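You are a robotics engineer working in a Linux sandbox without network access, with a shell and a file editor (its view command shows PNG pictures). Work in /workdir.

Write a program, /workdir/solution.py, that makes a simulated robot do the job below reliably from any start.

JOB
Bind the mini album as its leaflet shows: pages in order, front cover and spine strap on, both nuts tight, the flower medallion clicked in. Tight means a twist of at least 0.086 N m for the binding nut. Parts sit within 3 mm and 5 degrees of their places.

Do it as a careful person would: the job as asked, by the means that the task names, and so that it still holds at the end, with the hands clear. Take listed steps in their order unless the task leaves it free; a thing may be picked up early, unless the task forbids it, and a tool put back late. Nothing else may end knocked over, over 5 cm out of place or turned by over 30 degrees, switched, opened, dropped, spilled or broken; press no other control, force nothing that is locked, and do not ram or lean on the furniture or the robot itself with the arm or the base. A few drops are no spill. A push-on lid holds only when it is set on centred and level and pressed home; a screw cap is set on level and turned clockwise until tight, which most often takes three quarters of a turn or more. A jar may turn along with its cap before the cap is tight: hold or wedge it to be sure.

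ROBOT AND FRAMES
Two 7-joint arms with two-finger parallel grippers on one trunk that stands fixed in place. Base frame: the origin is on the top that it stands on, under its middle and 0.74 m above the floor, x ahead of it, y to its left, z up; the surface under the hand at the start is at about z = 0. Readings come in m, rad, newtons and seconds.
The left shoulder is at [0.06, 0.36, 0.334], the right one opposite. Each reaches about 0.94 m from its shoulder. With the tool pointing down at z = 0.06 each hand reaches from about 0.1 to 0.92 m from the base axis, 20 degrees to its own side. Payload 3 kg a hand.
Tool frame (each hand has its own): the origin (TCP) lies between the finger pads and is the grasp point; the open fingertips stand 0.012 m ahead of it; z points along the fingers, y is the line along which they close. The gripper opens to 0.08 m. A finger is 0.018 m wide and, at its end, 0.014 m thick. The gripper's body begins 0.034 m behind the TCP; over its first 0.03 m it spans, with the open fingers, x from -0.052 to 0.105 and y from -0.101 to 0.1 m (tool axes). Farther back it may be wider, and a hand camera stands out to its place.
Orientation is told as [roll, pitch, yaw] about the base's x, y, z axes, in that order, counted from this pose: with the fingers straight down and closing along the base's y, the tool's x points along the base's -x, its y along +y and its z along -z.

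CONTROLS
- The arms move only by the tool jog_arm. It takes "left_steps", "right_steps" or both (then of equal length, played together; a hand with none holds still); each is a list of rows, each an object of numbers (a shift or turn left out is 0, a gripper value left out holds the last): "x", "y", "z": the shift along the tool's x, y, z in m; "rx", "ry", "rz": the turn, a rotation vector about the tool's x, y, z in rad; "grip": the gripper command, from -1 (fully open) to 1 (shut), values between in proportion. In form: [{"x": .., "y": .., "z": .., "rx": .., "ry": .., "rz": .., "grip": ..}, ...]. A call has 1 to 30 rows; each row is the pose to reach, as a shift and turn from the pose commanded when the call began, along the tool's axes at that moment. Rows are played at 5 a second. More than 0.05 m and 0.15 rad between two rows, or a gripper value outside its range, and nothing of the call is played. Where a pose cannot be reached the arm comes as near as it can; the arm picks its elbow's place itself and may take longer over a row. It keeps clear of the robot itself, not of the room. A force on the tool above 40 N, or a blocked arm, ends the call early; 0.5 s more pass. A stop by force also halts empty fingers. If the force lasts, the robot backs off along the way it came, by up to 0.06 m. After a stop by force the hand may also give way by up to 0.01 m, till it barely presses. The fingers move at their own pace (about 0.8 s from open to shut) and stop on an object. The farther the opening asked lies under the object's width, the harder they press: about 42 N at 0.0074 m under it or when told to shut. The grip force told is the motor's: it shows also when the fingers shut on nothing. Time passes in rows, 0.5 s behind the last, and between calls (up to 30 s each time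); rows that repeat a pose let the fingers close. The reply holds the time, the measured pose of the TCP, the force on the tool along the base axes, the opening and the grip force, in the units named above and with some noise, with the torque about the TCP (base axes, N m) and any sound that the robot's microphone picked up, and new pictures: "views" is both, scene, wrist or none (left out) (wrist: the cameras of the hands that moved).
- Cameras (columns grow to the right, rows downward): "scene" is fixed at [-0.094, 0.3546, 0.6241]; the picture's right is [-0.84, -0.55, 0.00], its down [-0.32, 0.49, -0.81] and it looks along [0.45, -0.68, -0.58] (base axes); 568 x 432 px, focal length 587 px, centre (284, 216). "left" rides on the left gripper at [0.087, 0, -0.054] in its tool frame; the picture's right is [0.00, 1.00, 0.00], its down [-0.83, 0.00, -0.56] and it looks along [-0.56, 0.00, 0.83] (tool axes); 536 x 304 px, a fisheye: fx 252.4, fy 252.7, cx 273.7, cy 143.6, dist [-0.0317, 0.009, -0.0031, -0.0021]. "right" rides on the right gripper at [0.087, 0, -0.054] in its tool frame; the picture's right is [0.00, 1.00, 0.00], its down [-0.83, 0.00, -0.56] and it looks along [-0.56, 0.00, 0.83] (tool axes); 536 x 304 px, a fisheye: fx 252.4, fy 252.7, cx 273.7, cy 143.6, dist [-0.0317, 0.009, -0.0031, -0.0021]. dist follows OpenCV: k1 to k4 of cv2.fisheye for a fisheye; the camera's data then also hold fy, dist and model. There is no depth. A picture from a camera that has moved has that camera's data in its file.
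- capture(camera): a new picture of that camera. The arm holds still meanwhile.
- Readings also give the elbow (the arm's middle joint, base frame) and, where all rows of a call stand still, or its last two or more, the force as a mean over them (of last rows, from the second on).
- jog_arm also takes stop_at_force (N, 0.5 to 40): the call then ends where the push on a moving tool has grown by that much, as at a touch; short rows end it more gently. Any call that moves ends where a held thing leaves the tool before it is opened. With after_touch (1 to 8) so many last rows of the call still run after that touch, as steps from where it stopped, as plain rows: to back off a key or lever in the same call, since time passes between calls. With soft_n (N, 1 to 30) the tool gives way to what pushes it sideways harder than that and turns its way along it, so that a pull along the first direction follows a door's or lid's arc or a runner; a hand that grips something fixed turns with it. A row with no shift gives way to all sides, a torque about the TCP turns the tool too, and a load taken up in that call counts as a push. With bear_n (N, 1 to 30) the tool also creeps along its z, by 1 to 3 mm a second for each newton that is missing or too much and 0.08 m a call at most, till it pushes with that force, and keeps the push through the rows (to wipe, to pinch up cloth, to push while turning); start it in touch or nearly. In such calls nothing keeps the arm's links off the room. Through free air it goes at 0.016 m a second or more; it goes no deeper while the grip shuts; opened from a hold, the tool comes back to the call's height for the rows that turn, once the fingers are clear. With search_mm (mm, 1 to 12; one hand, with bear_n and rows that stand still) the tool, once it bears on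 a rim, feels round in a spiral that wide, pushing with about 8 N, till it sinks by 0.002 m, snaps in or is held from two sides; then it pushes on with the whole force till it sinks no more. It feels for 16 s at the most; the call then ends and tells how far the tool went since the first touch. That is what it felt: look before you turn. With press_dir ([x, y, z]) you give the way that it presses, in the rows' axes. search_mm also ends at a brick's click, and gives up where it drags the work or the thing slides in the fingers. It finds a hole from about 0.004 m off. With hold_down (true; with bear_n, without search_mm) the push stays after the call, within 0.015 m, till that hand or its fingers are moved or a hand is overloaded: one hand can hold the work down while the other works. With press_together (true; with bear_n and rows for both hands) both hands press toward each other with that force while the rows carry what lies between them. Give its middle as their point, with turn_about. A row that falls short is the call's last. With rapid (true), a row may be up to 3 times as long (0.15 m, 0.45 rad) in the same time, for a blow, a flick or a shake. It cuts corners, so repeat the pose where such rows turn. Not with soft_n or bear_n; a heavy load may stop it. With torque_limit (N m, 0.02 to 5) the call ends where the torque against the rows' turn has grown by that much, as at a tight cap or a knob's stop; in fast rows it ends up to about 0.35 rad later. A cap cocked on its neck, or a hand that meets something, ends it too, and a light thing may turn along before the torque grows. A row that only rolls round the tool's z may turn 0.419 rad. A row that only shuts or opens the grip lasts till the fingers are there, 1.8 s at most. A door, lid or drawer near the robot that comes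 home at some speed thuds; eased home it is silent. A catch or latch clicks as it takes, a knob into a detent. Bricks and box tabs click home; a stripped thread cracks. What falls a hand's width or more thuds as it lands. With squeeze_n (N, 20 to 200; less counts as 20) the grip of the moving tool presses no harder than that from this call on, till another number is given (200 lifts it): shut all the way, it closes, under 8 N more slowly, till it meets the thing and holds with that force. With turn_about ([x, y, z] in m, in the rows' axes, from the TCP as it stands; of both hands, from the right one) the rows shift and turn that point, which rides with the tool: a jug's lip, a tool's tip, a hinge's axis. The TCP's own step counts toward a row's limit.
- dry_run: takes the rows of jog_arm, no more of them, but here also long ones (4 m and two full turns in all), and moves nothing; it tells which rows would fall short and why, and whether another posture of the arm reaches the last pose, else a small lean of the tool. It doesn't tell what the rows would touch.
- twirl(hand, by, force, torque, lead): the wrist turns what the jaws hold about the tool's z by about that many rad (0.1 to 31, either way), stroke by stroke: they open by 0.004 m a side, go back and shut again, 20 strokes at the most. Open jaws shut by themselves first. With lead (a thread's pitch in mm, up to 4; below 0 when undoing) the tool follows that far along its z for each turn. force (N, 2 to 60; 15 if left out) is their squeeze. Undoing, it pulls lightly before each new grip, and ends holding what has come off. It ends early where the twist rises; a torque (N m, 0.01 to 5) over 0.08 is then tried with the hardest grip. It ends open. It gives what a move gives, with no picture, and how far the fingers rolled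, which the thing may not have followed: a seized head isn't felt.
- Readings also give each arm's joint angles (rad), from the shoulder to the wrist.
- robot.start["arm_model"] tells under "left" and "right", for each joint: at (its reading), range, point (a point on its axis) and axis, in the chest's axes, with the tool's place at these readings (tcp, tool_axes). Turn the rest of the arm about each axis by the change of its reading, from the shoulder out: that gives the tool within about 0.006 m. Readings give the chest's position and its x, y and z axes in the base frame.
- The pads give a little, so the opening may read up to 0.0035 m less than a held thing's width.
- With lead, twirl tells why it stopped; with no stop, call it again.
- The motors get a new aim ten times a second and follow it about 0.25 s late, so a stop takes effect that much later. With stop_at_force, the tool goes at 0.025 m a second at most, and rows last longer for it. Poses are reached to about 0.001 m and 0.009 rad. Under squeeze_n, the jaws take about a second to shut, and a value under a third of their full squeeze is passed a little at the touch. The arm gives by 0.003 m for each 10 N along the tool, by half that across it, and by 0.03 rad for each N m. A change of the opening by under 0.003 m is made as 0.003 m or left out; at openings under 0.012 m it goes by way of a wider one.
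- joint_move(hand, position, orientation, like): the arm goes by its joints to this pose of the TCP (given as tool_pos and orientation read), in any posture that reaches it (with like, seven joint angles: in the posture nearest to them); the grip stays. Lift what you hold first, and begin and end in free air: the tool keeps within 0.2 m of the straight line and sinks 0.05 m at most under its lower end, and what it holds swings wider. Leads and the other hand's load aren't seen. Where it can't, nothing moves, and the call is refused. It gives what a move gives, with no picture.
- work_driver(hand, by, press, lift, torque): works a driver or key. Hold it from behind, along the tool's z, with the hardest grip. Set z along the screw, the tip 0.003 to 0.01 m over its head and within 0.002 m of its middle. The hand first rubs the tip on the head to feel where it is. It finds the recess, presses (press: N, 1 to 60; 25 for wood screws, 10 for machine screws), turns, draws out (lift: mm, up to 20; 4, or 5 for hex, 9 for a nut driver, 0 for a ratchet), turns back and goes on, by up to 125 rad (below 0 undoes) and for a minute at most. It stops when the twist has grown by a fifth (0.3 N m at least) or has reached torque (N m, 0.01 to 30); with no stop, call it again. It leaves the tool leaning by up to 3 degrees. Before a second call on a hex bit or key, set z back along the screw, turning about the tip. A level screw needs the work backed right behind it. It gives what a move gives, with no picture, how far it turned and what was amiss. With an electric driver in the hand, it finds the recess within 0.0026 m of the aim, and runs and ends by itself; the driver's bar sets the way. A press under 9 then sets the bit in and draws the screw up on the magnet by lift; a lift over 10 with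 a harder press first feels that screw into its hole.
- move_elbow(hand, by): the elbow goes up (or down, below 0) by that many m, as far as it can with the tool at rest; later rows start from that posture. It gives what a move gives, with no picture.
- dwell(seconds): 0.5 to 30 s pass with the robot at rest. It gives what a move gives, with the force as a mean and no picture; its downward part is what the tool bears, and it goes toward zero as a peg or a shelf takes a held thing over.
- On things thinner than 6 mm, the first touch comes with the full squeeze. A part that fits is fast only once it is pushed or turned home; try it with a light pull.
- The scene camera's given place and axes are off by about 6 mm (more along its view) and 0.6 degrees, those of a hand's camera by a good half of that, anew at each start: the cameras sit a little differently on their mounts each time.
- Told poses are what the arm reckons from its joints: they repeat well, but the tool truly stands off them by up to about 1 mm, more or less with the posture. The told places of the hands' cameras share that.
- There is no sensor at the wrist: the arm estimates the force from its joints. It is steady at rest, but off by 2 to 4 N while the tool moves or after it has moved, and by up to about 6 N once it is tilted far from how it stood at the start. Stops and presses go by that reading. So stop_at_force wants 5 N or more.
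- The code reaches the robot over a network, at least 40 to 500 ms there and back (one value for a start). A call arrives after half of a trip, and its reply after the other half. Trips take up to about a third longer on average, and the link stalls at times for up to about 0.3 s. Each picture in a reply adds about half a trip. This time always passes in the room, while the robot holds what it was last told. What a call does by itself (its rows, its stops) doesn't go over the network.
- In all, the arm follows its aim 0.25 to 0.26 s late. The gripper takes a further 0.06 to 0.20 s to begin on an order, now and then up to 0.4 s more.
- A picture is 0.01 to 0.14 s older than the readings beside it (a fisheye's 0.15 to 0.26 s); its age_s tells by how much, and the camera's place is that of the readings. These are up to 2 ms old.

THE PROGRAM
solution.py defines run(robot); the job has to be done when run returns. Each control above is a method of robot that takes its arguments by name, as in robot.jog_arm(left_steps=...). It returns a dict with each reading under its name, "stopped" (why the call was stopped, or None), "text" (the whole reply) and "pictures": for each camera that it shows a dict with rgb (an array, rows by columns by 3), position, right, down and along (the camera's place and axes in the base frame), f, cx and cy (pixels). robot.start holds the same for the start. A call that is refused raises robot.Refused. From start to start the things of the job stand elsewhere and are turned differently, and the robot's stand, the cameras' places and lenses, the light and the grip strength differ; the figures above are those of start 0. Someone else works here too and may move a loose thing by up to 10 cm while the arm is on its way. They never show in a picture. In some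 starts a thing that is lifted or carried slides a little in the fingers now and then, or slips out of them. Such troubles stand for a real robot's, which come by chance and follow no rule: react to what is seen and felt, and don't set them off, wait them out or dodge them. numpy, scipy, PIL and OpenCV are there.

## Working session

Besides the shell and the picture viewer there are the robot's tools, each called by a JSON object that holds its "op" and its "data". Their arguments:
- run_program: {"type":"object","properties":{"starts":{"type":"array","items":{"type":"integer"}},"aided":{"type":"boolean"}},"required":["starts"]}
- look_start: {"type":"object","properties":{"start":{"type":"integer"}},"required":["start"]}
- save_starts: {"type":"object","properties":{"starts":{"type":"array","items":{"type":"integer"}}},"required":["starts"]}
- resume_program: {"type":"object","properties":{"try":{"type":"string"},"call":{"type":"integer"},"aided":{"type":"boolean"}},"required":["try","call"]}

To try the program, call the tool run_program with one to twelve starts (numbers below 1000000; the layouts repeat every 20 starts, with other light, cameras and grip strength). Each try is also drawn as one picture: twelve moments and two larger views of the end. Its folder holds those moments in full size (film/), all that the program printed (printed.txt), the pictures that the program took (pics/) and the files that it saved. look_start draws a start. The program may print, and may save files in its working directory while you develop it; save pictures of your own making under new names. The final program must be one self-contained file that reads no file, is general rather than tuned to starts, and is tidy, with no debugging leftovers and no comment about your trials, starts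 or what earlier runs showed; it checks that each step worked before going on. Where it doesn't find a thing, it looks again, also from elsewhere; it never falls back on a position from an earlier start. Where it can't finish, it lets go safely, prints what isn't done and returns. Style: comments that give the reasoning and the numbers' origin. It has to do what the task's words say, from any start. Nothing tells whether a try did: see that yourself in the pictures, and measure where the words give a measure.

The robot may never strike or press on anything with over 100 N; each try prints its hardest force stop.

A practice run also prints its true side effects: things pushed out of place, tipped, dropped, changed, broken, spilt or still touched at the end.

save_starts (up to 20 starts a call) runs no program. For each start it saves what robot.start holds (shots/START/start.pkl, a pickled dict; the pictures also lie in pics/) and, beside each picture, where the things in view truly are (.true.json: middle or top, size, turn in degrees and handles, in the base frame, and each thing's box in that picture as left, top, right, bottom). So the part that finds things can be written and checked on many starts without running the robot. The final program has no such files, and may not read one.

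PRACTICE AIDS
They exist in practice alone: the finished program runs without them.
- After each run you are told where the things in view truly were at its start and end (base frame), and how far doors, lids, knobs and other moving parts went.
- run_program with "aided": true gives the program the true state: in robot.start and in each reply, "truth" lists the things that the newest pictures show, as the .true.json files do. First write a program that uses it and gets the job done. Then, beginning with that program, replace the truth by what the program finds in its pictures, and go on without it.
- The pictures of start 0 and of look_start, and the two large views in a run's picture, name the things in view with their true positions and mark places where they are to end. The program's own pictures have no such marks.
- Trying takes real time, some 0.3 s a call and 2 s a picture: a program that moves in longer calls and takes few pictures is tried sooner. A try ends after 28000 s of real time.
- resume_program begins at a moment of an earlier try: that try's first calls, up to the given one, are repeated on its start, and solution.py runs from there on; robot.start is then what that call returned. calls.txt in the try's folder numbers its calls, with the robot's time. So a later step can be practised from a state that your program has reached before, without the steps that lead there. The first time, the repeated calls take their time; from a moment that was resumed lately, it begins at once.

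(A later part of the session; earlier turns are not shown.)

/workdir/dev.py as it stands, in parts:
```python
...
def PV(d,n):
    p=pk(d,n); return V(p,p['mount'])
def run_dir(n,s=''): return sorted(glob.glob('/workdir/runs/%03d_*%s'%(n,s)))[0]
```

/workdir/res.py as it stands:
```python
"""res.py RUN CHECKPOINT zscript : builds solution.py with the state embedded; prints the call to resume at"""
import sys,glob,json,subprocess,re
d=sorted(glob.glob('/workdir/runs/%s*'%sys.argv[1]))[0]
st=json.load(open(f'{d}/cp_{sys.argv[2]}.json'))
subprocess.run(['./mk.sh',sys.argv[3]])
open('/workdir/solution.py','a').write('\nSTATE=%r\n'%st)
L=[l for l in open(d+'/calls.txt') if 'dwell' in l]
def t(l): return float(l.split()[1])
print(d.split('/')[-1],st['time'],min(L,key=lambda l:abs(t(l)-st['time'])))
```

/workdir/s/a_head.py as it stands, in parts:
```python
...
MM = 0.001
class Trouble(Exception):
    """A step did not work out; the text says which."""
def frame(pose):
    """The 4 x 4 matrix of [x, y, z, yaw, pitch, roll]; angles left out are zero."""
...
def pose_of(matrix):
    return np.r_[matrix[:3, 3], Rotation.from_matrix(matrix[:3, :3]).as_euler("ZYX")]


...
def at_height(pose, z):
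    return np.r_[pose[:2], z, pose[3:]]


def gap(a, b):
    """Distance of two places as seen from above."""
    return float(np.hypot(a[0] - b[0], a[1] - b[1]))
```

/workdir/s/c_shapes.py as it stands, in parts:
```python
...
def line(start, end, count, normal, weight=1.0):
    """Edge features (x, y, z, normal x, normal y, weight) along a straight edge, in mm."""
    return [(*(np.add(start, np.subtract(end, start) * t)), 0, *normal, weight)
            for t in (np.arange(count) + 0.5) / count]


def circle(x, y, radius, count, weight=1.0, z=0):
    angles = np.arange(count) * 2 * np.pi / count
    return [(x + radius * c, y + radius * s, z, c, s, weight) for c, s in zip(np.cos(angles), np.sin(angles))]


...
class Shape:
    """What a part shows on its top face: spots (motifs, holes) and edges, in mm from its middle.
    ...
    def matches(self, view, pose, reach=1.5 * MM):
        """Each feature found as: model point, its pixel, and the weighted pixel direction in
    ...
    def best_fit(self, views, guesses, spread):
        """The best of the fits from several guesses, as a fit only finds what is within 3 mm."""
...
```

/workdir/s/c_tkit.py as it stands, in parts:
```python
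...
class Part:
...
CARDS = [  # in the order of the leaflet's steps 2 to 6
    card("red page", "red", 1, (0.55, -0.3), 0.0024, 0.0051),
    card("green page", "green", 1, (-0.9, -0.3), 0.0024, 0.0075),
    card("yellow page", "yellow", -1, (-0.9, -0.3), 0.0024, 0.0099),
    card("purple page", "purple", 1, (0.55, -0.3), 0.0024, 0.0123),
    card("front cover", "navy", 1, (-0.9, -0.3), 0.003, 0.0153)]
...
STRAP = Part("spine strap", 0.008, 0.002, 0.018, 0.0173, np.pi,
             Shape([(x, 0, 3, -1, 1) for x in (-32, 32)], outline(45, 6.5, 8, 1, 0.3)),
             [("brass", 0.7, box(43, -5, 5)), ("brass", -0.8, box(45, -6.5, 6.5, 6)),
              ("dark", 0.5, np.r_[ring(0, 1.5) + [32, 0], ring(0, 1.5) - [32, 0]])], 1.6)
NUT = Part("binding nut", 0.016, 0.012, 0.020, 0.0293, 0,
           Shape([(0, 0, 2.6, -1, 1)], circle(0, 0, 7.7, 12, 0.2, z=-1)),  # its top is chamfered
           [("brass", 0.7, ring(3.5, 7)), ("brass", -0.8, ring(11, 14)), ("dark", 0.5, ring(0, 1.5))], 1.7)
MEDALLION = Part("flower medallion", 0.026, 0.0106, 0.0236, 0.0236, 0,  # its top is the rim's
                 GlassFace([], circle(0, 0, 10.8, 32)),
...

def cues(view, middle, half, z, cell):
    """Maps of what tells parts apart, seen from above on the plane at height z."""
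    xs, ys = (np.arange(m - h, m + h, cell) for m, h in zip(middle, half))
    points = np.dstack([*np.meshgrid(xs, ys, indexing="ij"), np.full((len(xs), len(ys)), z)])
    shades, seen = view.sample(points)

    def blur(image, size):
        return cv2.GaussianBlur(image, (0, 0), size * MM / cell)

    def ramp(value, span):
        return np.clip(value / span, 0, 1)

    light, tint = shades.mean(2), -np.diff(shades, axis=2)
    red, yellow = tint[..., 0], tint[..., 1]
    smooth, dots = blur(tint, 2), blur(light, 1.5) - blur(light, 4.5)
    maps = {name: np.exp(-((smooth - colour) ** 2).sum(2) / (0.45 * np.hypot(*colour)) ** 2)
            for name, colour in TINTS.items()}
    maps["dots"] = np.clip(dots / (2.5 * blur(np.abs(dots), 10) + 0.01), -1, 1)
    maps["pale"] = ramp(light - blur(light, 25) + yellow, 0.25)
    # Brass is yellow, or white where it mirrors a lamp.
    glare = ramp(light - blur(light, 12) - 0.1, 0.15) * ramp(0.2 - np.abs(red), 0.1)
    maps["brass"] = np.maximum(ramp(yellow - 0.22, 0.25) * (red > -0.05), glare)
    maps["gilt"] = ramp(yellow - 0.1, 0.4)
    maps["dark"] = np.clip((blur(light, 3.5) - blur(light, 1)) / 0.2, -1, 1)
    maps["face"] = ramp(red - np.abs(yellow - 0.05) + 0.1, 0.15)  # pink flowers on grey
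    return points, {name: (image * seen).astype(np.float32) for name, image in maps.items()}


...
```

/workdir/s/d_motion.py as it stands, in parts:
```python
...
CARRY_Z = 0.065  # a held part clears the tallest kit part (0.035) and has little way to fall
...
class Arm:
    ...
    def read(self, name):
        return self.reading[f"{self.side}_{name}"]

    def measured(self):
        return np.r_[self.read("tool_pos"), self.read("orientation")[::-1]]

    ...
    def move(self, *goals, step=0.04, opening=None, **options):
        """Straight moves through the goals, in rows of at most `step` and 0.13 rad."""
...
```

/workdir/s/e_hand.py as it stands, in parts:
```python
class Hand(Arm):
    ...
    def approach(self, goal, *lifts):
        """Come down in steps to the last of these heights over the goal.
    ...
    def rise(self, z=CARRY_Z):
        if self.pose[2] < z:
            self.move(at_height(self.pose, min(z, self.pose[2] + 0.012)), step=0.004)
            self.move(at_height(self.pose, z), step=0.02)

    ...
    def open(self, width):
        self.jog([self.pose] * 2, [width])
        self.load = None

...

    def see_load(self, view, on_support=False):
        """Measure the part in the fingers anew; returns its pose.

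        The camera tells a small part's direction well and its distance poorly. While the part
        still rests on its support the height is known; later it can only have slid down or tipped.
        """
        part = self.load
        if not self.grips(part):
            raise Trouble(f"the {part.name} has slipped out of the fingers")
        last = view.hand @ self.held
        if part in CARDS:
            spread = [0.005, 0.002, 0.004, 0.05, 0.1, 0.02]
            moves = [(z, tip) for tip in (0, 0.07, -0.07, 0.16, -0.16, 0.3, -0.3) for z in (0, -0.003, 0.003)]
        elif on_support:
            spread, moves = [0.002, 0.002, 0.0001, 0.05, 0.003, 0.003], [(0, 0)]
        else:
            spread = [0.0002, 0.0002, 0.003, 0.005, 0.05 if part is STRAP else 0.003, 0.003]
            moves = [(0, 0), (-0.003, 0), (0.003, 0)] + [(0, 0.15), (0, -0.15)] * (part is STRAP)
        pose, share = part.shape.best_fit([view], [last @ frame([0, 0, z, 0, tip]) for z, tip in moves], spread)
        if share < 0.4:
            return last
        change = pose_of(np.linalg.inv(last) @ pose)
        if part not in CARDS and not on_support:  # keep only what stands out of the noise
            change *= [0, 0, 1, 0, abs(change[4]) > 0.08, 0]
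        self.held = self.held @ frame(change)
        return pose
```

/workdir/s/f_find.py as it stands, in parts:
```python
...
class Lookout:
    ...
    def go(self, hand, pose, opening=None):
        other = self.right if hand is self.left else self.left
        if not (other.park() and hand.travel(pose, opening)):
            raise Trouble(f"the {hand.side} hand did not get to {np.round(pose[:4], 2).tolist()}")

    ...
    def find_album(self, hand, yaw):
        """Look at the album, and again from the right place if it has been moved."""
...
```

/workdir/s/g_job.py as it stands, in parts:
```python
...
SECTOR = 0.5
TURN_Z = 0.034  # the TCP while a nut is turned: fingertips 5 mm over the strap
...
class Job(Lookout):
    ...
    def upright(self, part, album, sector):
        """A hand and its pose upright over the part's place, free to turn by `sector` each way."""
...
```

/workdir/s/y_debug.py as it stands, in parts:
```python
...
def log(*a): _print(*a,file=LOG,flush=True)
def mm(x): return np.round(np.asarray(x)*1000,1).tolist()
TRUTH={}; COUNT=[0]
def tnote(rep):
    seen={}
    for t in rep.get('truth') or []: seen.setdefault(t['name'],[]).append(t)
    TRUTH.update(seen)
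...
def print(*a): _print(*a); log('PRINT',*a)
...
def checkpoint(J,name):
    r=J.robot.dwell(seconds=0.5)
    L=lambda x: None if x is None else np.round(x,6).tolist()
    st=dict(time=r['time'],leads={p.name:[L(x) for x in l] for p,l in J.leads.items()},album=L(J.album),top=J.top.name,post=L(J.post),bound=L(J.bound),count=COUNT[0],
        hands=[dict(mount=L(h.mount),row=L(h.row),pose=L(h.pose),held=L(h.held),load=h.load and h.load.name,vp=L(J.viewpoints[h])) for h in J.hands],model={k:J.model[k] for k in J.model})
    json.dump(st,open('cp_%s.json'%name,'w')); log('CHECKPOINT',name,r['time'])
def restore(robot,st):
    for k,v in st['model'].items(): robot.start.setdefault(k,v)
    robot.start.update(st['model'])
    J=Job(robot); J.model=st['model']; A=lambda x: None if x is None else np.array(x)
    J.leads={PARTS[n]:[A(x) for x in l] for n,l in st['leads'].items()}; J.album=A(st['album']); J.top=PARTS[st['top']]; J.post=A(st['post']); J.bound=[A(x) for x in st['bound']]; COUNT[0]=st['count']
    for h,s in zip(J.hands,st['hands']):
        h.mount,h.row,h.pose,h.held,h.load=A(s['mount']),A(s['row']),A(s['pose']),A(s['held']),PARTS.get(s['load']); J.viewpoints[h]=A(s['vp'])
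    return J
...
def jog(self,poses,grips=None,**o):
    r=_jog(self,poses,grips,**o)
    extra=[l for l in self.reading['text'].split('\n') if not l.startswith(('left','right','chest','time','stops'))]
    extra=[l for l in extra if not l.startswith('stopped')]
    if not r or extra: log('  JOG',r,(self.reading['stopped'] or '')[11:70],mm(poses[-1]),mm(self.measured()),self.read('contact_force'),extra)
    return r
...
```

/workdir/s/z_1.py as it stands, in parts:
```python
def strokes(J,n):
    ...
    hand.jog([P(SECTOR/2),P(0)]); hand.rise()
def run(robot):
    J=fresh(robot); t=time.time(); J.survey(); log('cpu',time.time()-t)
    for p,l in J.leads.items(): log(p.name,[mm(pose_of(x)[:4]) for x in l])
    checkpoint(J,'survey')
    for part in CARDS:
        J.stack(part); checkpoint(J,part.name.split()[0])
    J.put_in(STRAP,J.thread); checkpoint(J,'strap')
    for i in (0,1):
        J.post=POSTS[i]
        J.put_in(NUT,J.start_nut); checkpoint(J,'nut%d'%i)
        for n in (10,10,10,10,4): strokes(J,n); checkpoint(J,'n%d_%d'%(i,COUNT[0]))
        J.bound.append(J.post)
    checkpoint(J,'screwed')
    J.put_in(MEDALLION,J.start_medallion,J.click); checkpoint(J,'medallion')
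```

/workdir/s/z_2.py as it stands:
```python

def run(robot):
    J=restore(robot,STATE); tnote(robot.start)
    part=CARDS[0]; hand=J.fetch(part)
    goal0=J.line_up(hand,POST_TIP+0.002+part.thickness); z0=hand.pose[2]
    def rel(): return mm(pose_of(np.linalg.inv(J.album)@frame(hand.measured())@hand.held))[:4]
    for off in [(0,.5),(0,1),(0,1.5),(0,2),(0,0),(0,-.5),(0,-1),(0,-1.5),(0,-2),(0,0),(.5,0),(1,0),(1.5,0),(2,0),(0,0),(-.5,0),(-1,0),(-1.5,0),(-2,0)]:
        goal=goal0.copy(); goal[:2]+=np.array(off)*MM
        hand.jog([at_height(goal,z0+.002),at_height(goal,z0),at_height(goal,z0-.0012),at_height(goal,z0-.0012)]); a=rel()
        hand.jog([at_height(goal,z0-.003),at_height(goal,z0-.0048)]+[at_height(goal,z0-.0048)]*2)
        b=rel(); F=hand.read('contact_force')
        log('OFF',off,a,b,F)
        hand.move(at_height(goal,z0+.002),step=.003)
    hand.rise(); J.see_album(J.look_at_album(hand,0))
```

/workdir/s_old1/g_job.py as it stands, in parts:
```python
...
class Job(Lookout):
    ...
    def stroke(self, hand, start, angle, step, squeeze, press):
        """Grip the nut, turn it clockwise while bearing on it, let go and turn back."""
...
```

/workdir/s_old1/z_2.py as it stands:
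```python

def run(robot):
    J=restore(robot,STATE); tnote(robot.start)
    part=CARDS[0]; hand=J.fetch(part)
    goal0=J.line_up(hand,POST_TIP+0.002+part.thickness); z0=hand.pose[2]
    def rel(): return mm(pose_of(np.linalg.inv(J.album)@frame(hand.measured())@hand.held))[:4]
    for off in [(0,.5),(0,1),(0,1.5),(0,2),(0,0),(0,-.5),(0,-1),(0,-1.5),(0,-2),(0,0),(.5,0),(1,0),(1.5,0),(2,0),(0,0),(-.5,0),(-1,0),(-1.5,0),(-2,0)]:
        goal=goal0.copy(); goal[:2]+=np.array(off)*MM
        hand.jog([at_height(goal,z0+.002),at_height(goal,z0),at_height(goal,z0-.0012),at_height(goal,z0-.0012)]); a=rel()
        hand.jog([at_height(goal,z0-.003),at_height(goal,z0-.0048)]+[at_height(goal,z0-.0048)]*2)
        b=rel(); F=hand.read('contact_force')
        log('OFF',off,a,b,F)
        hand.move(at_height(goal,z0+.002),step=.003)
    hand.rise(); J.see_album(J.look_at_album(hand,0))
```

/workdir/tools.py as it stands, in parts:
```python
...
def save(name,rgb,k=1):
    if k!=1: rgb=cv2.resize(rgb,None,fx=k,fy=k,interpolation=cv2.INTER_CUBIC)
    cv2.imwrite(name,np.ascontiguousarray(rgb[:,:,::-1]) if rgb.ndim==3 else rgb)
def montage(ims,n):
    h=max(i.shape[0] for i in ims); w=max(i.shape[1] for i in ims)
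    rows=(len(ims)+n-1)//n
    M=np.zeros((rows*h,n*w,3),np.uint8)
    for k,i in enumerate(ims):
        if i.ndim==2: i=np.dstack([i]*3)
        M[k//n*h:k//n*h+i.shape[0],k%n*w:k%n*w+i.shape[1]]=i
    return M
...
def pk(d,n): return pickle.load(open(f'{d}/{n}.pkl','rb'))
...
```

```bash
cd /workdir
python - <<'X'
s=open('s/z_1.py').read()
open('s/z_2.py','w').write(s[:s.index('def run')]+'''
def run(robot):
    J=restore(robot,STATE)
    strokes(J,7)
    hand,mid=J.upright(NUT,J.album,SECTOR)
    J.find_album(hand,mid[3]); hand,mid=J.upright(NUT,J.album,SECTOR)
    J.go(hand,at_height(mid,CARRY_Z),.024)
    mid=hand.approach(at_height(mid,TURN_Z),.015,.006,0)
    checkpoint(J,'near')
    P=lambda turn,down=0: mid+[0,0,-down,turn,0,0]
    def T():
        tnote(robot.capture(camera=hand.side)); t=min(TRUTH['binding nut'],key=lambda t:gap(t['centre'],mid)); a=TRUTH['album back cover'][0]['yaw']
        return a,(t['yaw']-a)%360
    a0=T()[0]
    for press in (0,0,.002,.0035,.005,.0065,.008,.0095,.011,.0065,0):
        a,r=T(); off=np.radians(a-a0)
        hand.move(P(off+.4)); hand.jog([hand.pose]*2,[0],squeeze_n=200)
        hand.move(P(off+.4,press),step=.003); f0=hand.read('contact_force')[2]; z0=hand.measured()[2]
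        M=[];F=[];Z=[];mids=[]
        for k in range(1,25):
            hand.jog([P(off+.4-k*.03,press)]*2); M.append(hand.read('moment')[2]); F.append(hand.read('contact_force')[2]); Z.append(hand.measured()[2])
            if k%6==0: mids.append(T())
        log('P',press,(a,r),'F0',f0,mm(z0),mids,'M',np.round(np.reshape(M,(4,6)).mean(1),3),'F',np.round(np.reshape(F,(4,6)).mean(1),1),'z',mm(Z[5::6]))
        log('   M',M)
        end=hand.pose.copy(); end[2]=hand.measured()[2]
        up=at_height(hand.pose,end[2]+.0003); hand.move(up,step=.003)
        back=np.radians(a0-mids[-1][0]); M=[]
        if abs(back)>.03:
            for k in range(1,9): hand.jog([up+[0,0,0,back*k/8,0,0]]*2); M.append(hand.read('moment')[2])
            log('   back',np.round(np.mean(M),3),hand.read('contact_force')[2],T())
        hand.jog([hand.pose]*2,[.024]); hand.move(at_height(hand.pose,mid[2]))
    hand.move(P(0)); hand.rise()
''')
X
python res.py 033 n0_69 s/z_2.py
```

```text
033_start18 813.7 516 813.7 s dwell
```

{"op": "resume_program", "data": {"try": "033_start18", "call": 516, "aided": true}}

```text
start 18: the program ran to its end; ended at 1440 s after 535 calls; force stops 0; side effects: none; picture: runs/034_start18/film.png
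truly, at the start (base frame, m): album back cover middle [0.232, -0.115, 0.012], turned -82.0 degrees; album page middle [0.357, -0.249, 0.017], turned -91.0 degrees; album page middle [0.366, 0.103, 0.017], turned -91.0 degrees; album page middle [0.359, -0.161, 0.017], turned -91.0 degrees; album page middle [0.363, 0.015, 0.017], turned -91.0 degrees; album front cover middle [0.361, -0.073, 0.018], turned -91.0 degrees; spine strap middle [0.182, 0.072, 0.021], turned -73.0 degrees; binding nut middle [0.203, -0.205, 0.014], turned 97.0 degrees; binding nut middle [0.21, -0.254, 0.014], turned 97.0 degrees; flower medallion middle [0.197, 0.025, 0.02], turned -73.0 degrees; album leaflet middle [0.546, -0.056, 0.133], turned -90.0 degrees; brush glue middle [0.395, 0.22, 0.068], turned -90.0 degrees; navy card back middle [0.402, 0.29, 0.019], turned -90.0 degrees; inked core middle [0.33, 0.22, 0.02], turned -90.0 degrees; right layer board middle [0.325, 0.255, 0.022], turned -90.0 degrees; page board middle [0.361, -0.073, 0.008], turned -91.0 degrees
truly, at the end (base frame, m): album back cover middle [0.23, -0.1, 0.012], turned -101.0 degrees; album page middle [0.231, -0.1, 0.009], turned -101.0 degrees; album page middle [0.23, -0.1, 0.012], turned -101.0 degrees; album front cover middle [0.23, -0.1, 0.014], turned -101.0 degrees; spine strap middle [0.234, -0.079, 0.02], turned -102.0 degrees; binding nut middle [0.266, -0.086, 0.023], turned 41.0 degrees; binding nut middle [0.21, -0.254, 0.014], turned 97.0 degrees; flower medallion middle [0.196, 0.025, 0.02], turned -73.0 degrees; page board middle [0.361, -0.073, 0.008], turned -91.0 degrees; trim board middle [0.189, 0.048, 0.008], turned -73.0 degrees; nut board middle [0.206, -0.229, 0.004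], turned -83.0 degrees; album leaflet middle [0.546, -0.056, 0.133], turned -90.0 degrees; glass cabochon middle [0.25, 0.22, 0.018], turned -90.0 degrees; inked core middle [0.33, 0.22, 0.02], turned -90.0 degrees; brush glue middle [0.395, 0.22, 0.068], turned -90.0 degrees; right layer board middle [0.325, 0.255, 0.022], turned -90.0 degrees
```

```bash
cd /workdir && cut -c1-260 runs/034*/log.txt
```

```text
  v070 t817 left [249.9, -108.6, 65.6, -14.0, 3.0, -3.0] q3 0.27 open 0.0239 F [0.3, 0.6, 1.3]
see_album [229.3, -105.3, -62.6] share 0.72 ('T', [229.0, -106.0, 12.0], -70, 0, [0.0, 24.0])
S (33.5, 0.0147, 15.6, -0.05, 34.3) (0.6, -0.04) 
S (33.1, 0.0149, 12.9, 0.03, 34.5) (0.5, -0.09) (-96.0, 70.0, 0.024)
S (33.1, 0.0149, 12.8, 0.1, 34.3) (0.8, -0.02) 
S (33.6, 0.0149, 14.9, 0.01, 34.4) (0.9, 0.08) (-99.0, -46.0, 0.024)
S (33.7, 0.0149, 16.1, -0.06, 33.8) (2.3, 0.04) 
S (32.9, 0.0149, 13.9, -0.12, 34.1) (1.7, -0.11) (-100.0, -162.0, 0.024)
S (33.3, 0.0147, 17.3, 0.04, 33.5) (1.6, 0.06) 
  v071 t875 left [248.6, -106.5, 65.4, -70.0, -2.0, -5.0] q3 0.33 open 0.0237 F [0.3, 2.3, 1.8]
see_album [228.4, -100.5, -180.1] share 0.75 ('T', [228.0, -101.0, 12.0], -192, 0, [0.0, 24.0])
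CHECKPOINT near 883.5
P 0 (-101.0, 240.0) F0 1.4 33.9 [(-101.0, 231.0), (-102.0, 221.0), (-107.0, 216.0), (-115.0, 214.0)] M [ 0.     0.043  0.03  -0.062] F [1.2 1.4 0.8 0.5] z [33.9, 33.9, 33.9, 34.0]
   M [0.0, 0.01, 0.04, 0.02, -0.05, -0.02, 0.1, 0.05, 0.04, 0.09, 0.03, -0.05, 0.04, -0.03, 0.04, -0.02, 0.03, 0.12, 0.04, -0.06, -0.11, -0.11, -0.09, -0.04]
   back -0.012 1.8 (-101.0, 214.0)
P 0 (-101.0, 214.0) F0 1.4 34.4 [(-109.0, 212.0), (-118.0, 211.0), (-127.0, 210.0), (-137.0, 209.0)] M [-0.087 -0.028 -0.003 -0.012] F [0.9 0.9 1.3 1.6] z [34.4, 34.4, 34.4, 34.8]
   M [-0.05, -0.04, -0.15, -0.21, -0.06, -0.01, -0.12, 0.04, 0.0, -0.04, 0.0, -0.05, -0.01, -0.05, 0.06, 0.02, -0.02, -0.02, -0.06, 0.08, 0.02, -0.05, -0.02, -0.04]
   back -0.034 0.6 (-101.0, 209.0)
P 0.002 (-101.0, 209.0) F0 7.2 34.3 [(-101.0, 199.0), (-101.0, 192.0), (-103.0, 188.0), (-111.0, 186.0)] M [0.04  0.005 0.093 0.078] F [6.7 7.3 6.6 6.2] z [34.3, 34.2, 34.2, 34.2]
   M [-0.06, 0.07, 0.14, 0.09, 0.1, -0.1, -0.02, 0.05, 0.05, 0.01, -0.05, -0.01, 0.03, 0.11, 0.04, 0.1, 0.16, 0.12, 0.16, 0.14, 0.09, 0.0, 0.05, 0.03]
   back -0.035 1.4 (-101.0, 186.0)
P 0.0035 (-101.0, 186.0) F0 9.1 34.3 [(-102.0, 180.0), (-109.0, 177.0), (-116.0, 175.0), (-124.0, 173.0)] M [0.082 0.132 0.062 0.072] F [8.5 8.3 9.  8.2] z [34.1, 34.1, 34.0, 34.0]
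   M [0.09, -0.04, 0.07, 0.18, 0.09, 0.1, 0.16, 0.14, -0.05, 0.23, 0.12, 0.19, 0.07, 0.01, 0.2, 0.03, -0.02, 0.08, 0.14, 0.07, 0.08, 0.08, 0.01, 0.05]
   back -0.022 2.0 (-102.0, 174.0)
P 0.005 (-102.0, 174.0) F0 14.0 34.5 [(-102.0, 173.0), (-103.0, 172.0), (-110.0, 170.0), (-118.0, 168.0)] M [-0.012  0.148  0.085  0.077] F [12.8 11.6 11.1  9.9] z [33.6, 33.1, 32.9, 32.9]
   M [0.03, 0.12, 0.08, -0.07, -0.13, -0.1, -0.04, 0.09, 0.15, 0.24, 0.3, 0.15, 0.05, 0.05, 0.14, 0.05, 0.08, 0.14, 0.14, 0.11, -0.08, 0.06, 0.11, 0.12]
   back -0.001 0.2 (-102.0, 169.0)
P 0.0065 (-102.0, 169.0) F0 16.6 34.1 [(-102.0, 168.0), (-102.0, 168.0), (-108.0, 167.0), (-116.0, 165.0)] M [-0.04   0.037  0.138  0.1  ] F [14.4 11.8 10.  10.4] z [33.1, 32.1, 31.7, 31.7]
   M [-0.15, 0.0, 0.0, 0.0, -0.03, -0.06, -0.06, -0.02, -0.07, 0.1, 0.11, 0.16, -0.02, 0.09, 0.18, 0.21, 0.2, 0.17, 0.14, 0.14, 0.18, 0.16, -0.05, 0.03]
   back -0.031 1.7 (-102.0, 165.0)
P 0.008 (-102.0, 165.0) F0 21.1 33.8 [(-103.0, 165.0), (-103.0, 165.0), (-105.0, 163.0), (-113.0, 163.0)] M [0.103 0.018 0.078 0.045] F [17.9 14.9 11.3 10.3] z [31.9, 31.2, 30.5, 30.3]
   M [0.1, 0.13, 0.13, 0.06, 0.14, 0.06, 0.06, 0.1, 0.03, -0.02, -0.03, -0.03, 0.06, 0.13, 0.12, 0.17, -0.06, 0.05, 0.08, -0.01, 0.09, 0.06, 0.0, 0.05]
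   back -0.066 0.9 (-101.0, 162.0)
P 0.0095 (-101.0, 162.0) F0 20.9 32.8 [(-102.0, 162.0), (-102.0, 161.0), (-104.0, 161.0), (-113.0, 160.0)] M [0.183 0.088 0.073 0.162] F [17.9 13.9 12.4 13.1] z [30.9, 30.1, 29.6, 29.5]
   M [0.06, 0.23, 0.19, 0.21, 0.22, 0.19, 0.12, 0.07, 0.12, 0.14, 0.01, 0.07, 0.0, 0.03, 0.11, 0.18, 0.09, 0.03, 0.04, 0.22, 0.18, 0.15, 0.27, 0.11]
   back -0.038 0.1 (-102.0, 161.0)
P 0.011 (-102.0, 161.0) F0 20.2 30.5 [(-102.0, 153.0), (-109.0, 150.0), (-117.0, 149.0), (-117.0, 147.0)] M [0.067 0.245 0.213 0.155] F [18.2 17.  17.7 16.4] z [30.0, 30.0, 30.1, 29.2]
   M [0.03, 0.04, 0.05, 0.06, 0.03, 0.19, 0.22, 0.23, 0.33, 0.28, 0.2, 0.21, 0.18, 0.2, 0.19, 0.2, 0.32, 0.19, 0.2, 0.24, 0.17, 0.22, 0.08, 0.02]
   back -0.019 1.4 (-101.0, 146.0)
P 0.0065 (-101.0, 146.0) F0 17.3 34.3 [(-101.0, 146.0), (-104.0, 145.0), (-112.0, 144.0), (-119.0, 142.0)] M [0.047 0.142 0.11  0.148] F [15.4 12.4  9.8  9.5] z [32.9, 32.3, 32.0, 31.9]
   M [-0.08, 0.09, 0.06, 0.09, 0.07, 0.05, 0.1, 0.19, 0.22, 0.19, 0.1, 0.05, 0.05, 0.09, 0.1, 0.16, 0.17, 0.09, 0.2, 0.15, 0.15, 0.17, 0.12, 0.1]
   back -0.066 1.6 (-102.0, 142.0)
P 0 (-102.0, 142.0) F0 2.1 34.8 [(-112.0, 142.0), (-122.0, 142.0), (-133.0, 142.0), (-143.0, 142.0)] M [-0.043 -0.027 -0.027 -0.047] F [1.7 1.8 2.1 3. ] z [34.9, 34.6, 34.7, 34.7]
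   M [0.1, -0.11, -0.11, -0.1, 0.01, -0.05, -0.16, 0.08, 0.11, -0.08, -0.07, -0.04, 0.0, -0.09, -0.1, 0.01, -0.03, 0.05, -0.08, -0.19, -0.02, -0.04, -0.04, 0.09]
   back -0.051 -0.1 (-101.0, 142.0)
```

```bash
cd /workdir
cat > t21.py <<'X'
from dev import *
import sys
d=run_dir(int(sys.argv[1]))
ims=[]
for n in sys.argv[2:]:
    p=pk(d,n); im=p['pic']['rgb'][::-1,::-1][10:190,180:345]
    im=cv2.resize(im,None,fx=2.2,fy=2.2,interpolation=cv2.INTER_CUBIC); cv2.putText(im,n,(5,20),0,0.6,(255,255,0),2); ims.append(im)
save('v/a.png',montage(ims,4))
X
python t21.py 33 v061 v062 v063 v064 v052 v053 v054 v055
```

```text
(no output)
```

View /workdir/v/a.png

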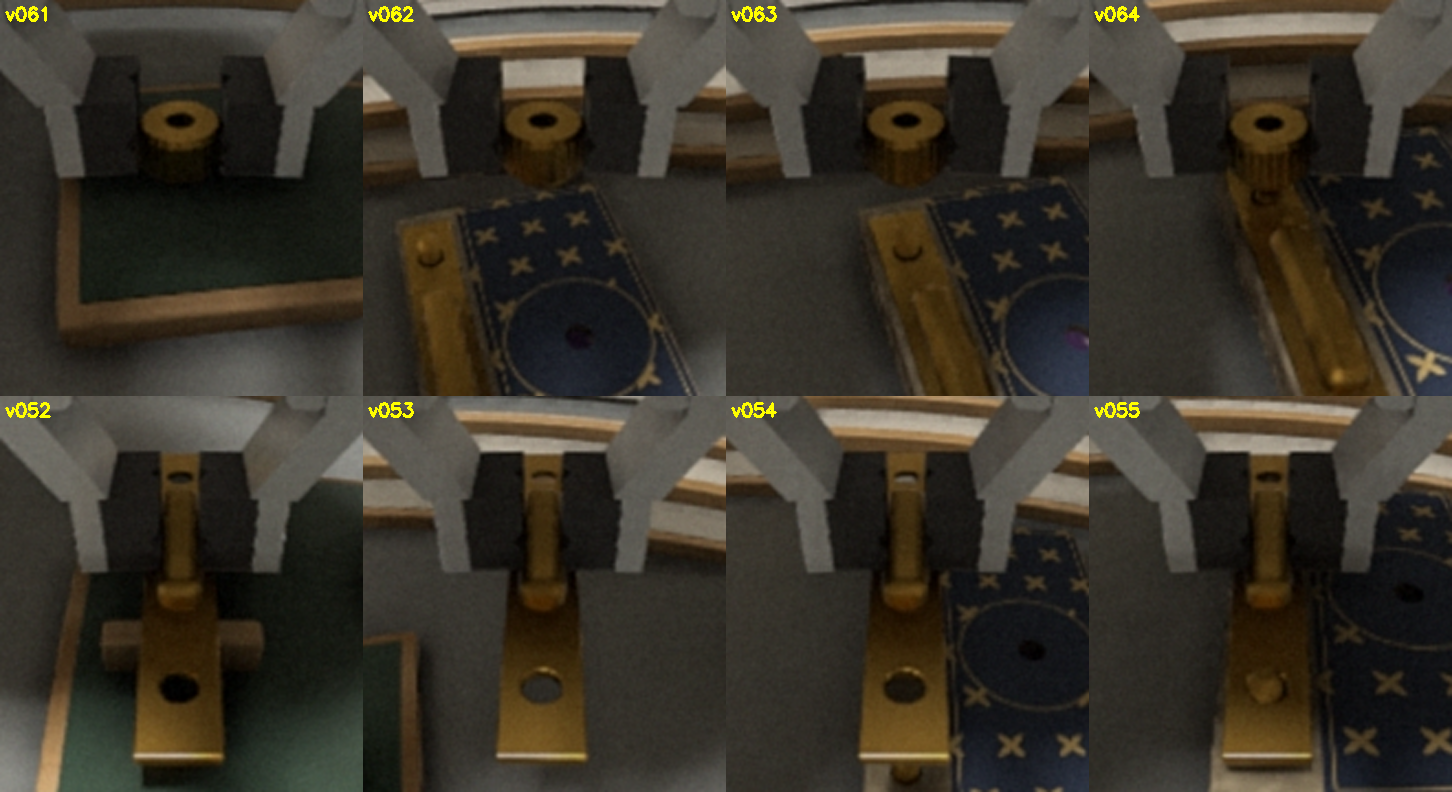

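```bash
cd /workdir && python - <<'X'
s=open('s/e_hand.py').read()
s=s[:s.index('    def see_load')]+'''    def see_load(self, view, state="carried"):
        """Measure the part in the fingers anew; returns its pose.

        The camera tells a small part's direction well and its distance poorly, so `state` says
        how it can have moved: "taken" (sideways on its support), "carried" (down) or "pushed"
        (up, or for the strap: tipped by a post).
        """
        part = self.load
        if not self.grips(part):
            raise Trouble(f"the {part.name} has slipped out of the fingers")
        tips = (0, 0.07, -0.07, 0.16, -0.16, 0.3, -0.3)
        if part in CARDS:
            spread, moves = [0.005, 0.002, 0.004, 0.05, 0.1, 0.02], [(z, tip) for tip in tips for z in (0, -0.003, 0.003)]
        elif state == "taken":
            spread, moves = [0.002, 0.002, 0.0001, 0.05, 0.003, 0.003], [(0, 0)]
        elif state == "pushed" and part is STRAP:
            spread, moves = [FIXED] * 4 + [0.1, FIXED], [(0, tip) for tip in tips]
        else:
            spread, moves = [FIXED, FIXED, 0.003] + [FIXED] * 3, [(z * MM, 0) for z in (0, -2.5, 2.5, -5, 5)]
        last = view.hand @ self.held
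        shape = NUT_HOLE if part is NUT else part.shape
        pose, share = shape.best_fit([view], [last @ frame([0, 0, z, 0, tip]) for z, tip in moves], spread)
        if share < 0.4:
            return last
        self.held = np.linalg.inv(view.hand) @ pose
        return pose
'''
open('s/e_hand.py','w').write(s)
s=open('s/c_tkit.py').read()
s=s.replace('MEDALLION = Part(','NUT_HOLE = Shape([(0, 0, 2.6, -1, 1)], circle(0, 0, 2.6, 8, 0.1))  # all that is clear of it between the fingers\nMEDALLION = Part(')
s=s.replace('1e-5','FIXED')
open('s/c_tkit.py','w').write(s)
s=open('s/c_shapes.py').read()
s='\nFIXED = 1e-5  # the spread of an unknown that is not to change\n\n'+s
open('s/c_shapes.py','w').write(s)
s=open('s/f_find.py').read()
s=s.replace('1e-5','FIXED')
open('s/f_find.py','w').write(s)
X
cat > t22.py <<'X'
from dev import *
import types
class H(Hand):
    def __init__(s): pass
    def grips(s,p): return True
def test(run,part,names):
    d=run_dir(run); h=H(); h.load=part
    p=pk(d,names[0]); h.held=p['held']; h.see_load(PV(d,names[0]),'taken'); base=h.held.copy(); print(part.name,pose_of(p['held'])*1000,pose_of(base)*1000)
    for n in names[1:]:
        v=PV(d,n); out=[]
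        for st,moves in (('carried',[(0,0),(.0035,0),(-.002,0)]),('pushed',[(0,0),(0,.1),(0,-.2)] if part is STRAP else [])):
            for z,t in moves:
                h.held=base@frame([0,0,z,0,t]); pose=h.see_load(v,st); c=pose_of(np.linalg.inv(base)@h.held)
                out.append('%5.1f %4.0f (%.2f)'%(c[2]*1000,c[4]*1000,(NUT_HOLE if part is NUT else part.shape).matches(v,pose,MM)[3]))
        print(n,' | '.join(out))
test(33,NUT,['v061','v062','v063','v064'])
test(33,STRAP,['v052','v053','v054','v055','v056','v057'])
test(28,STRAP,['v051','v052','v053','v054','v055','v056','v057'])
test(28,NUT,['v059','v060','v061','v062'])
X
python t22.py
```

```text
binding nut [ 0.3  -0.3  -4.   -1.97 -4.01 -6.99] [ 0.39  0.45 -4.   -1.97 -4.01 -6.99]
v062  -0.2    0 (1.00) |  -0.2    0 (1.00) |  -0.2    0 (1.00)
v063   0.0    0 (1.00) |   0.0    0 (1.00) |   0.0    0 (1.00)
v064  -0.8    0 (1.00) |  -0.8    0 (1.00) |  -0.8    0 (1.00)
spine strap [ -0.12   0.27 -13.4    5.09  -3.02   2.98] [ -0.5    0.52 -13.38  -2.87  -5.08   2.94]
v053   0.2   -0 (0.70) |   0.6   -0 (0.80) |  -6.6    0 (0.80) |   0.0    4 (0.80) |   0.0    4 (0.80) |   0.0 -191 (0.75)
v054   0.0   -0 (0.65) |   0.7   -0 (0.65) |   0.0   -0 (0.65) |   0.0   -3 (0.60) |   0.0   -3 (0.60) |   0.0 -124 (0.70)
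v055   0.1   -0 (0.65) |   0.1   -0 (0.65) |  -1.1   -0 (0.80) |  -0.0   -6 (0.60) |  -0.0   -5 (0.60) |   0.0 -162 (0.70)
v056   1.0    0 (0.75) |   1.0    0 (0.75) |   1.0    0 (0.75) |   0.0   24 (0.65) |   0.0   26 (0.70) |   0.0   26 (0.65)
v057  -1.2   -0 (0.70) |  -1.1   -0 (0.70) |  -1.2    0 (0.70) |  -0.0  -35 (0.65) |  -0.0  429 (0.80) |  -0.0  -37 (0.65)
spine strap [-0.16  0.24 -8.2  -2.44  0.    2.  ] [-0.14  0.62 -8.2  -0.87 -1.19  1.92]
v052   0.8   -0 (0.85) |   0.8   -0 (0.85) |   0.8   -0 (0.85) |   0.0  -14 (0.75) |   0.0  -18 (0.80) |   0.0  -15 (0.80)
v053   0.3   -0 (0.80) |   0.8   -0 (0.80) |   0.2   -0 (0.80) |   0.0    4 (0.80) |   0.0    4 (0.85) |   0.0   -1 (0.80)
v054   0.0    0 (0.75) |   1.5   -0 (0.80) |   0.0    0 (0.75) |   0.0    7 (0.80) |   0.0   24 (0.75) |   0.0   20 (0.75)
v055  -0.4   -0 (0.75) |   1.2   -0 (0.85) |  -0.4   -0 (0.75) |   0.0  -17 (0.75) |   0.0  -16 (0.75) |   0.0  -20 (0.80)
v056  -0.1   -0 (0.80) |   1.0   -0 (0.75) |   0.5   -0 (0.80) |   0.0  -11 (0.80) |   0.0  -11 (0.80) |   0.0  -28 (0.80)
v057   0.1   -0 (0.80) |   0.8   -0 (0.85) |   0.0   -0 (0.85) |   0.0   -6 (0.85) |   0.0   -6 (0.85) |   0.0  -25 (0.90)
binding nut [  -1.1    -0.29   -5.5  2085.91 -129.43  220.34] [  -1.93    0.37   -5.29 2085.91 -129.43  220.34]
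v060  -0.1   -0 (1.00) |  -0.1   -0 (1.00) |  -0.1   -0 (1.00)
v061   0.0   -0 (1.00) |   0.0   -0 (1.00) |   0.0   -0 (1.00)
v062  -0.0   -0 (1.00) |  -0.0   -0 (1.00) |  -0.0   -0 (1.00)
```

```bash
cd /workdir && python - <<'X'
s=open('s/c_tkit.py').read()
s=s.replace('NUT_HOLE = Shape([(0, 0, 2.6, -1, 1)], circle(0, 0, 2.6, 8, 0.1))  # all that is clear of it between the fingers\n','')
s=s.replace('''

def cues(''','''
# What shows clearly of a part between the fingers, where that is not all of its top.
IN_HAND = {NUT: Shape([(0, 0, 2.6, -1, 1)], circle(0, 0, 2.6, 8, 0.1)),
           STRAP: Shape([], line((-45, -6), (-45, 6), 6, (1, 0)) + circle(-32, 0, 3, 8, 0.5)
                        + line((-44, 6.5), (-22, 6.5), 2, (0, 1)) + line((-44, -6.5), (-22, -6.5), 2, (0, 1)))}


def cues(''')
open('s/c_tkit.py','w').write(s)
s=open('s/e_hand.py').read()
s=s.replace('shape = NUT_HOLE if part is NUT else part.shape','shape = IN_HAND.get(part, part.shape)')
open('s/e_hand.py','w').write(s)
X
sed -i 's/(NUT_HOLE if part is NUT else part.shape)/IN_HAND[part]/' t22.py; python t22.py | grep -A7 strap
```

```text
spine strap [ -0.12   0.27 -13.4    5.09  -3.02   2.98] [  0.06   0.57 -13.48   0.64  -3.69   2.96]
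v053  -0.0    0 (1.00) |  -0.0    0 (1.00) |  -0.0    0 (1.00) |  -0.0   -0 (1.00) |  -0.0   -0 (1.00) |  -0.0   -0 (1.00)
v054  -0.0    0 (1.00) |  -0.0    0 (1.00) |  -0.0    0 (1.00) |  -0.0    0 (1.00) |  -0.0    0 (1.00) |  -0.0    0 (1.00)
v055   0.3    0 (1.00) |   0.3   -0 (1.00) |   0.3    0 (1.00) |   0.0    7 (1.00) |  -0.0    7 (1.00) |   0.0  -96 (0.89)
v056   0.4    0 (0.83) |   0.4    0 (0.83) |   0.4    0 (0.83) |  -0.0    8 (0.89) |  -0.0    8 (0.89) |  -0.0    8 (0.89)
v057   0.3    0 (0.94) |   0.3    0 (0.94) |   0.3    0 (0.94) |  -0.0    7 (0.94) |  -0.0    7 (0.94) |  -0.0    8 (0.94)
spine strap [-0.16  0.24 -8.2  -2.44  0.    2.  ] [  0.06  -0.01  -8.22 -20.1    0.07   2.95]
v052   0.4    0 (1.00) |   0.4    0 (1.00) |   0.4    0 (1.00) |  -0.0   10 (1.00) |  -0.0   10 (1.00) |  -0.0   10 (1.00)
v053   0.7    0 (1.00) |   0.7    0 (1.00) |   0.7    0 (1.00) |  -0.0   16 (1.00) |  -0.0   16 (1.00) |  -0.0   16 (1.00)
v054  -0.1    0 (0.83) |   1.2    0 (0.83) |  -0.1    0 (0.83) |  -0.0   -1 (0.83) |  -0.0   26 (0.78) |  -0.0   -1 (0.83)
v055  -0.0    0 (1.00) |  -0.0    0 (1.00) |  -0.0    0 (1.00) |  -0.0    0 (1.00) |  -0.0   27 (0.89) |  -0.0    0 (1.00)
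v056   0.2    0 (1.00) |   0.2    0 (1.00) |   0.2    0 (1.00) |  -0.0    4 (1.00) |  -0.0    4 (1.00) |  -0.0    4 (1.00)
v057  -0.0    0 (0.94) |  -0.0    0 (0.94) |  -0.0    0 (0.94) |  -0.0   -0 (0.94) |  -0.0   -0 (0.94) |  -0.0   -0 (0.94)
binding nut [  -1.1    -0.29   -5.5  2085.91 -129.43  220.34] [  -1.93    0.37   -5.29 2085.91 -129.43  220.34]
```

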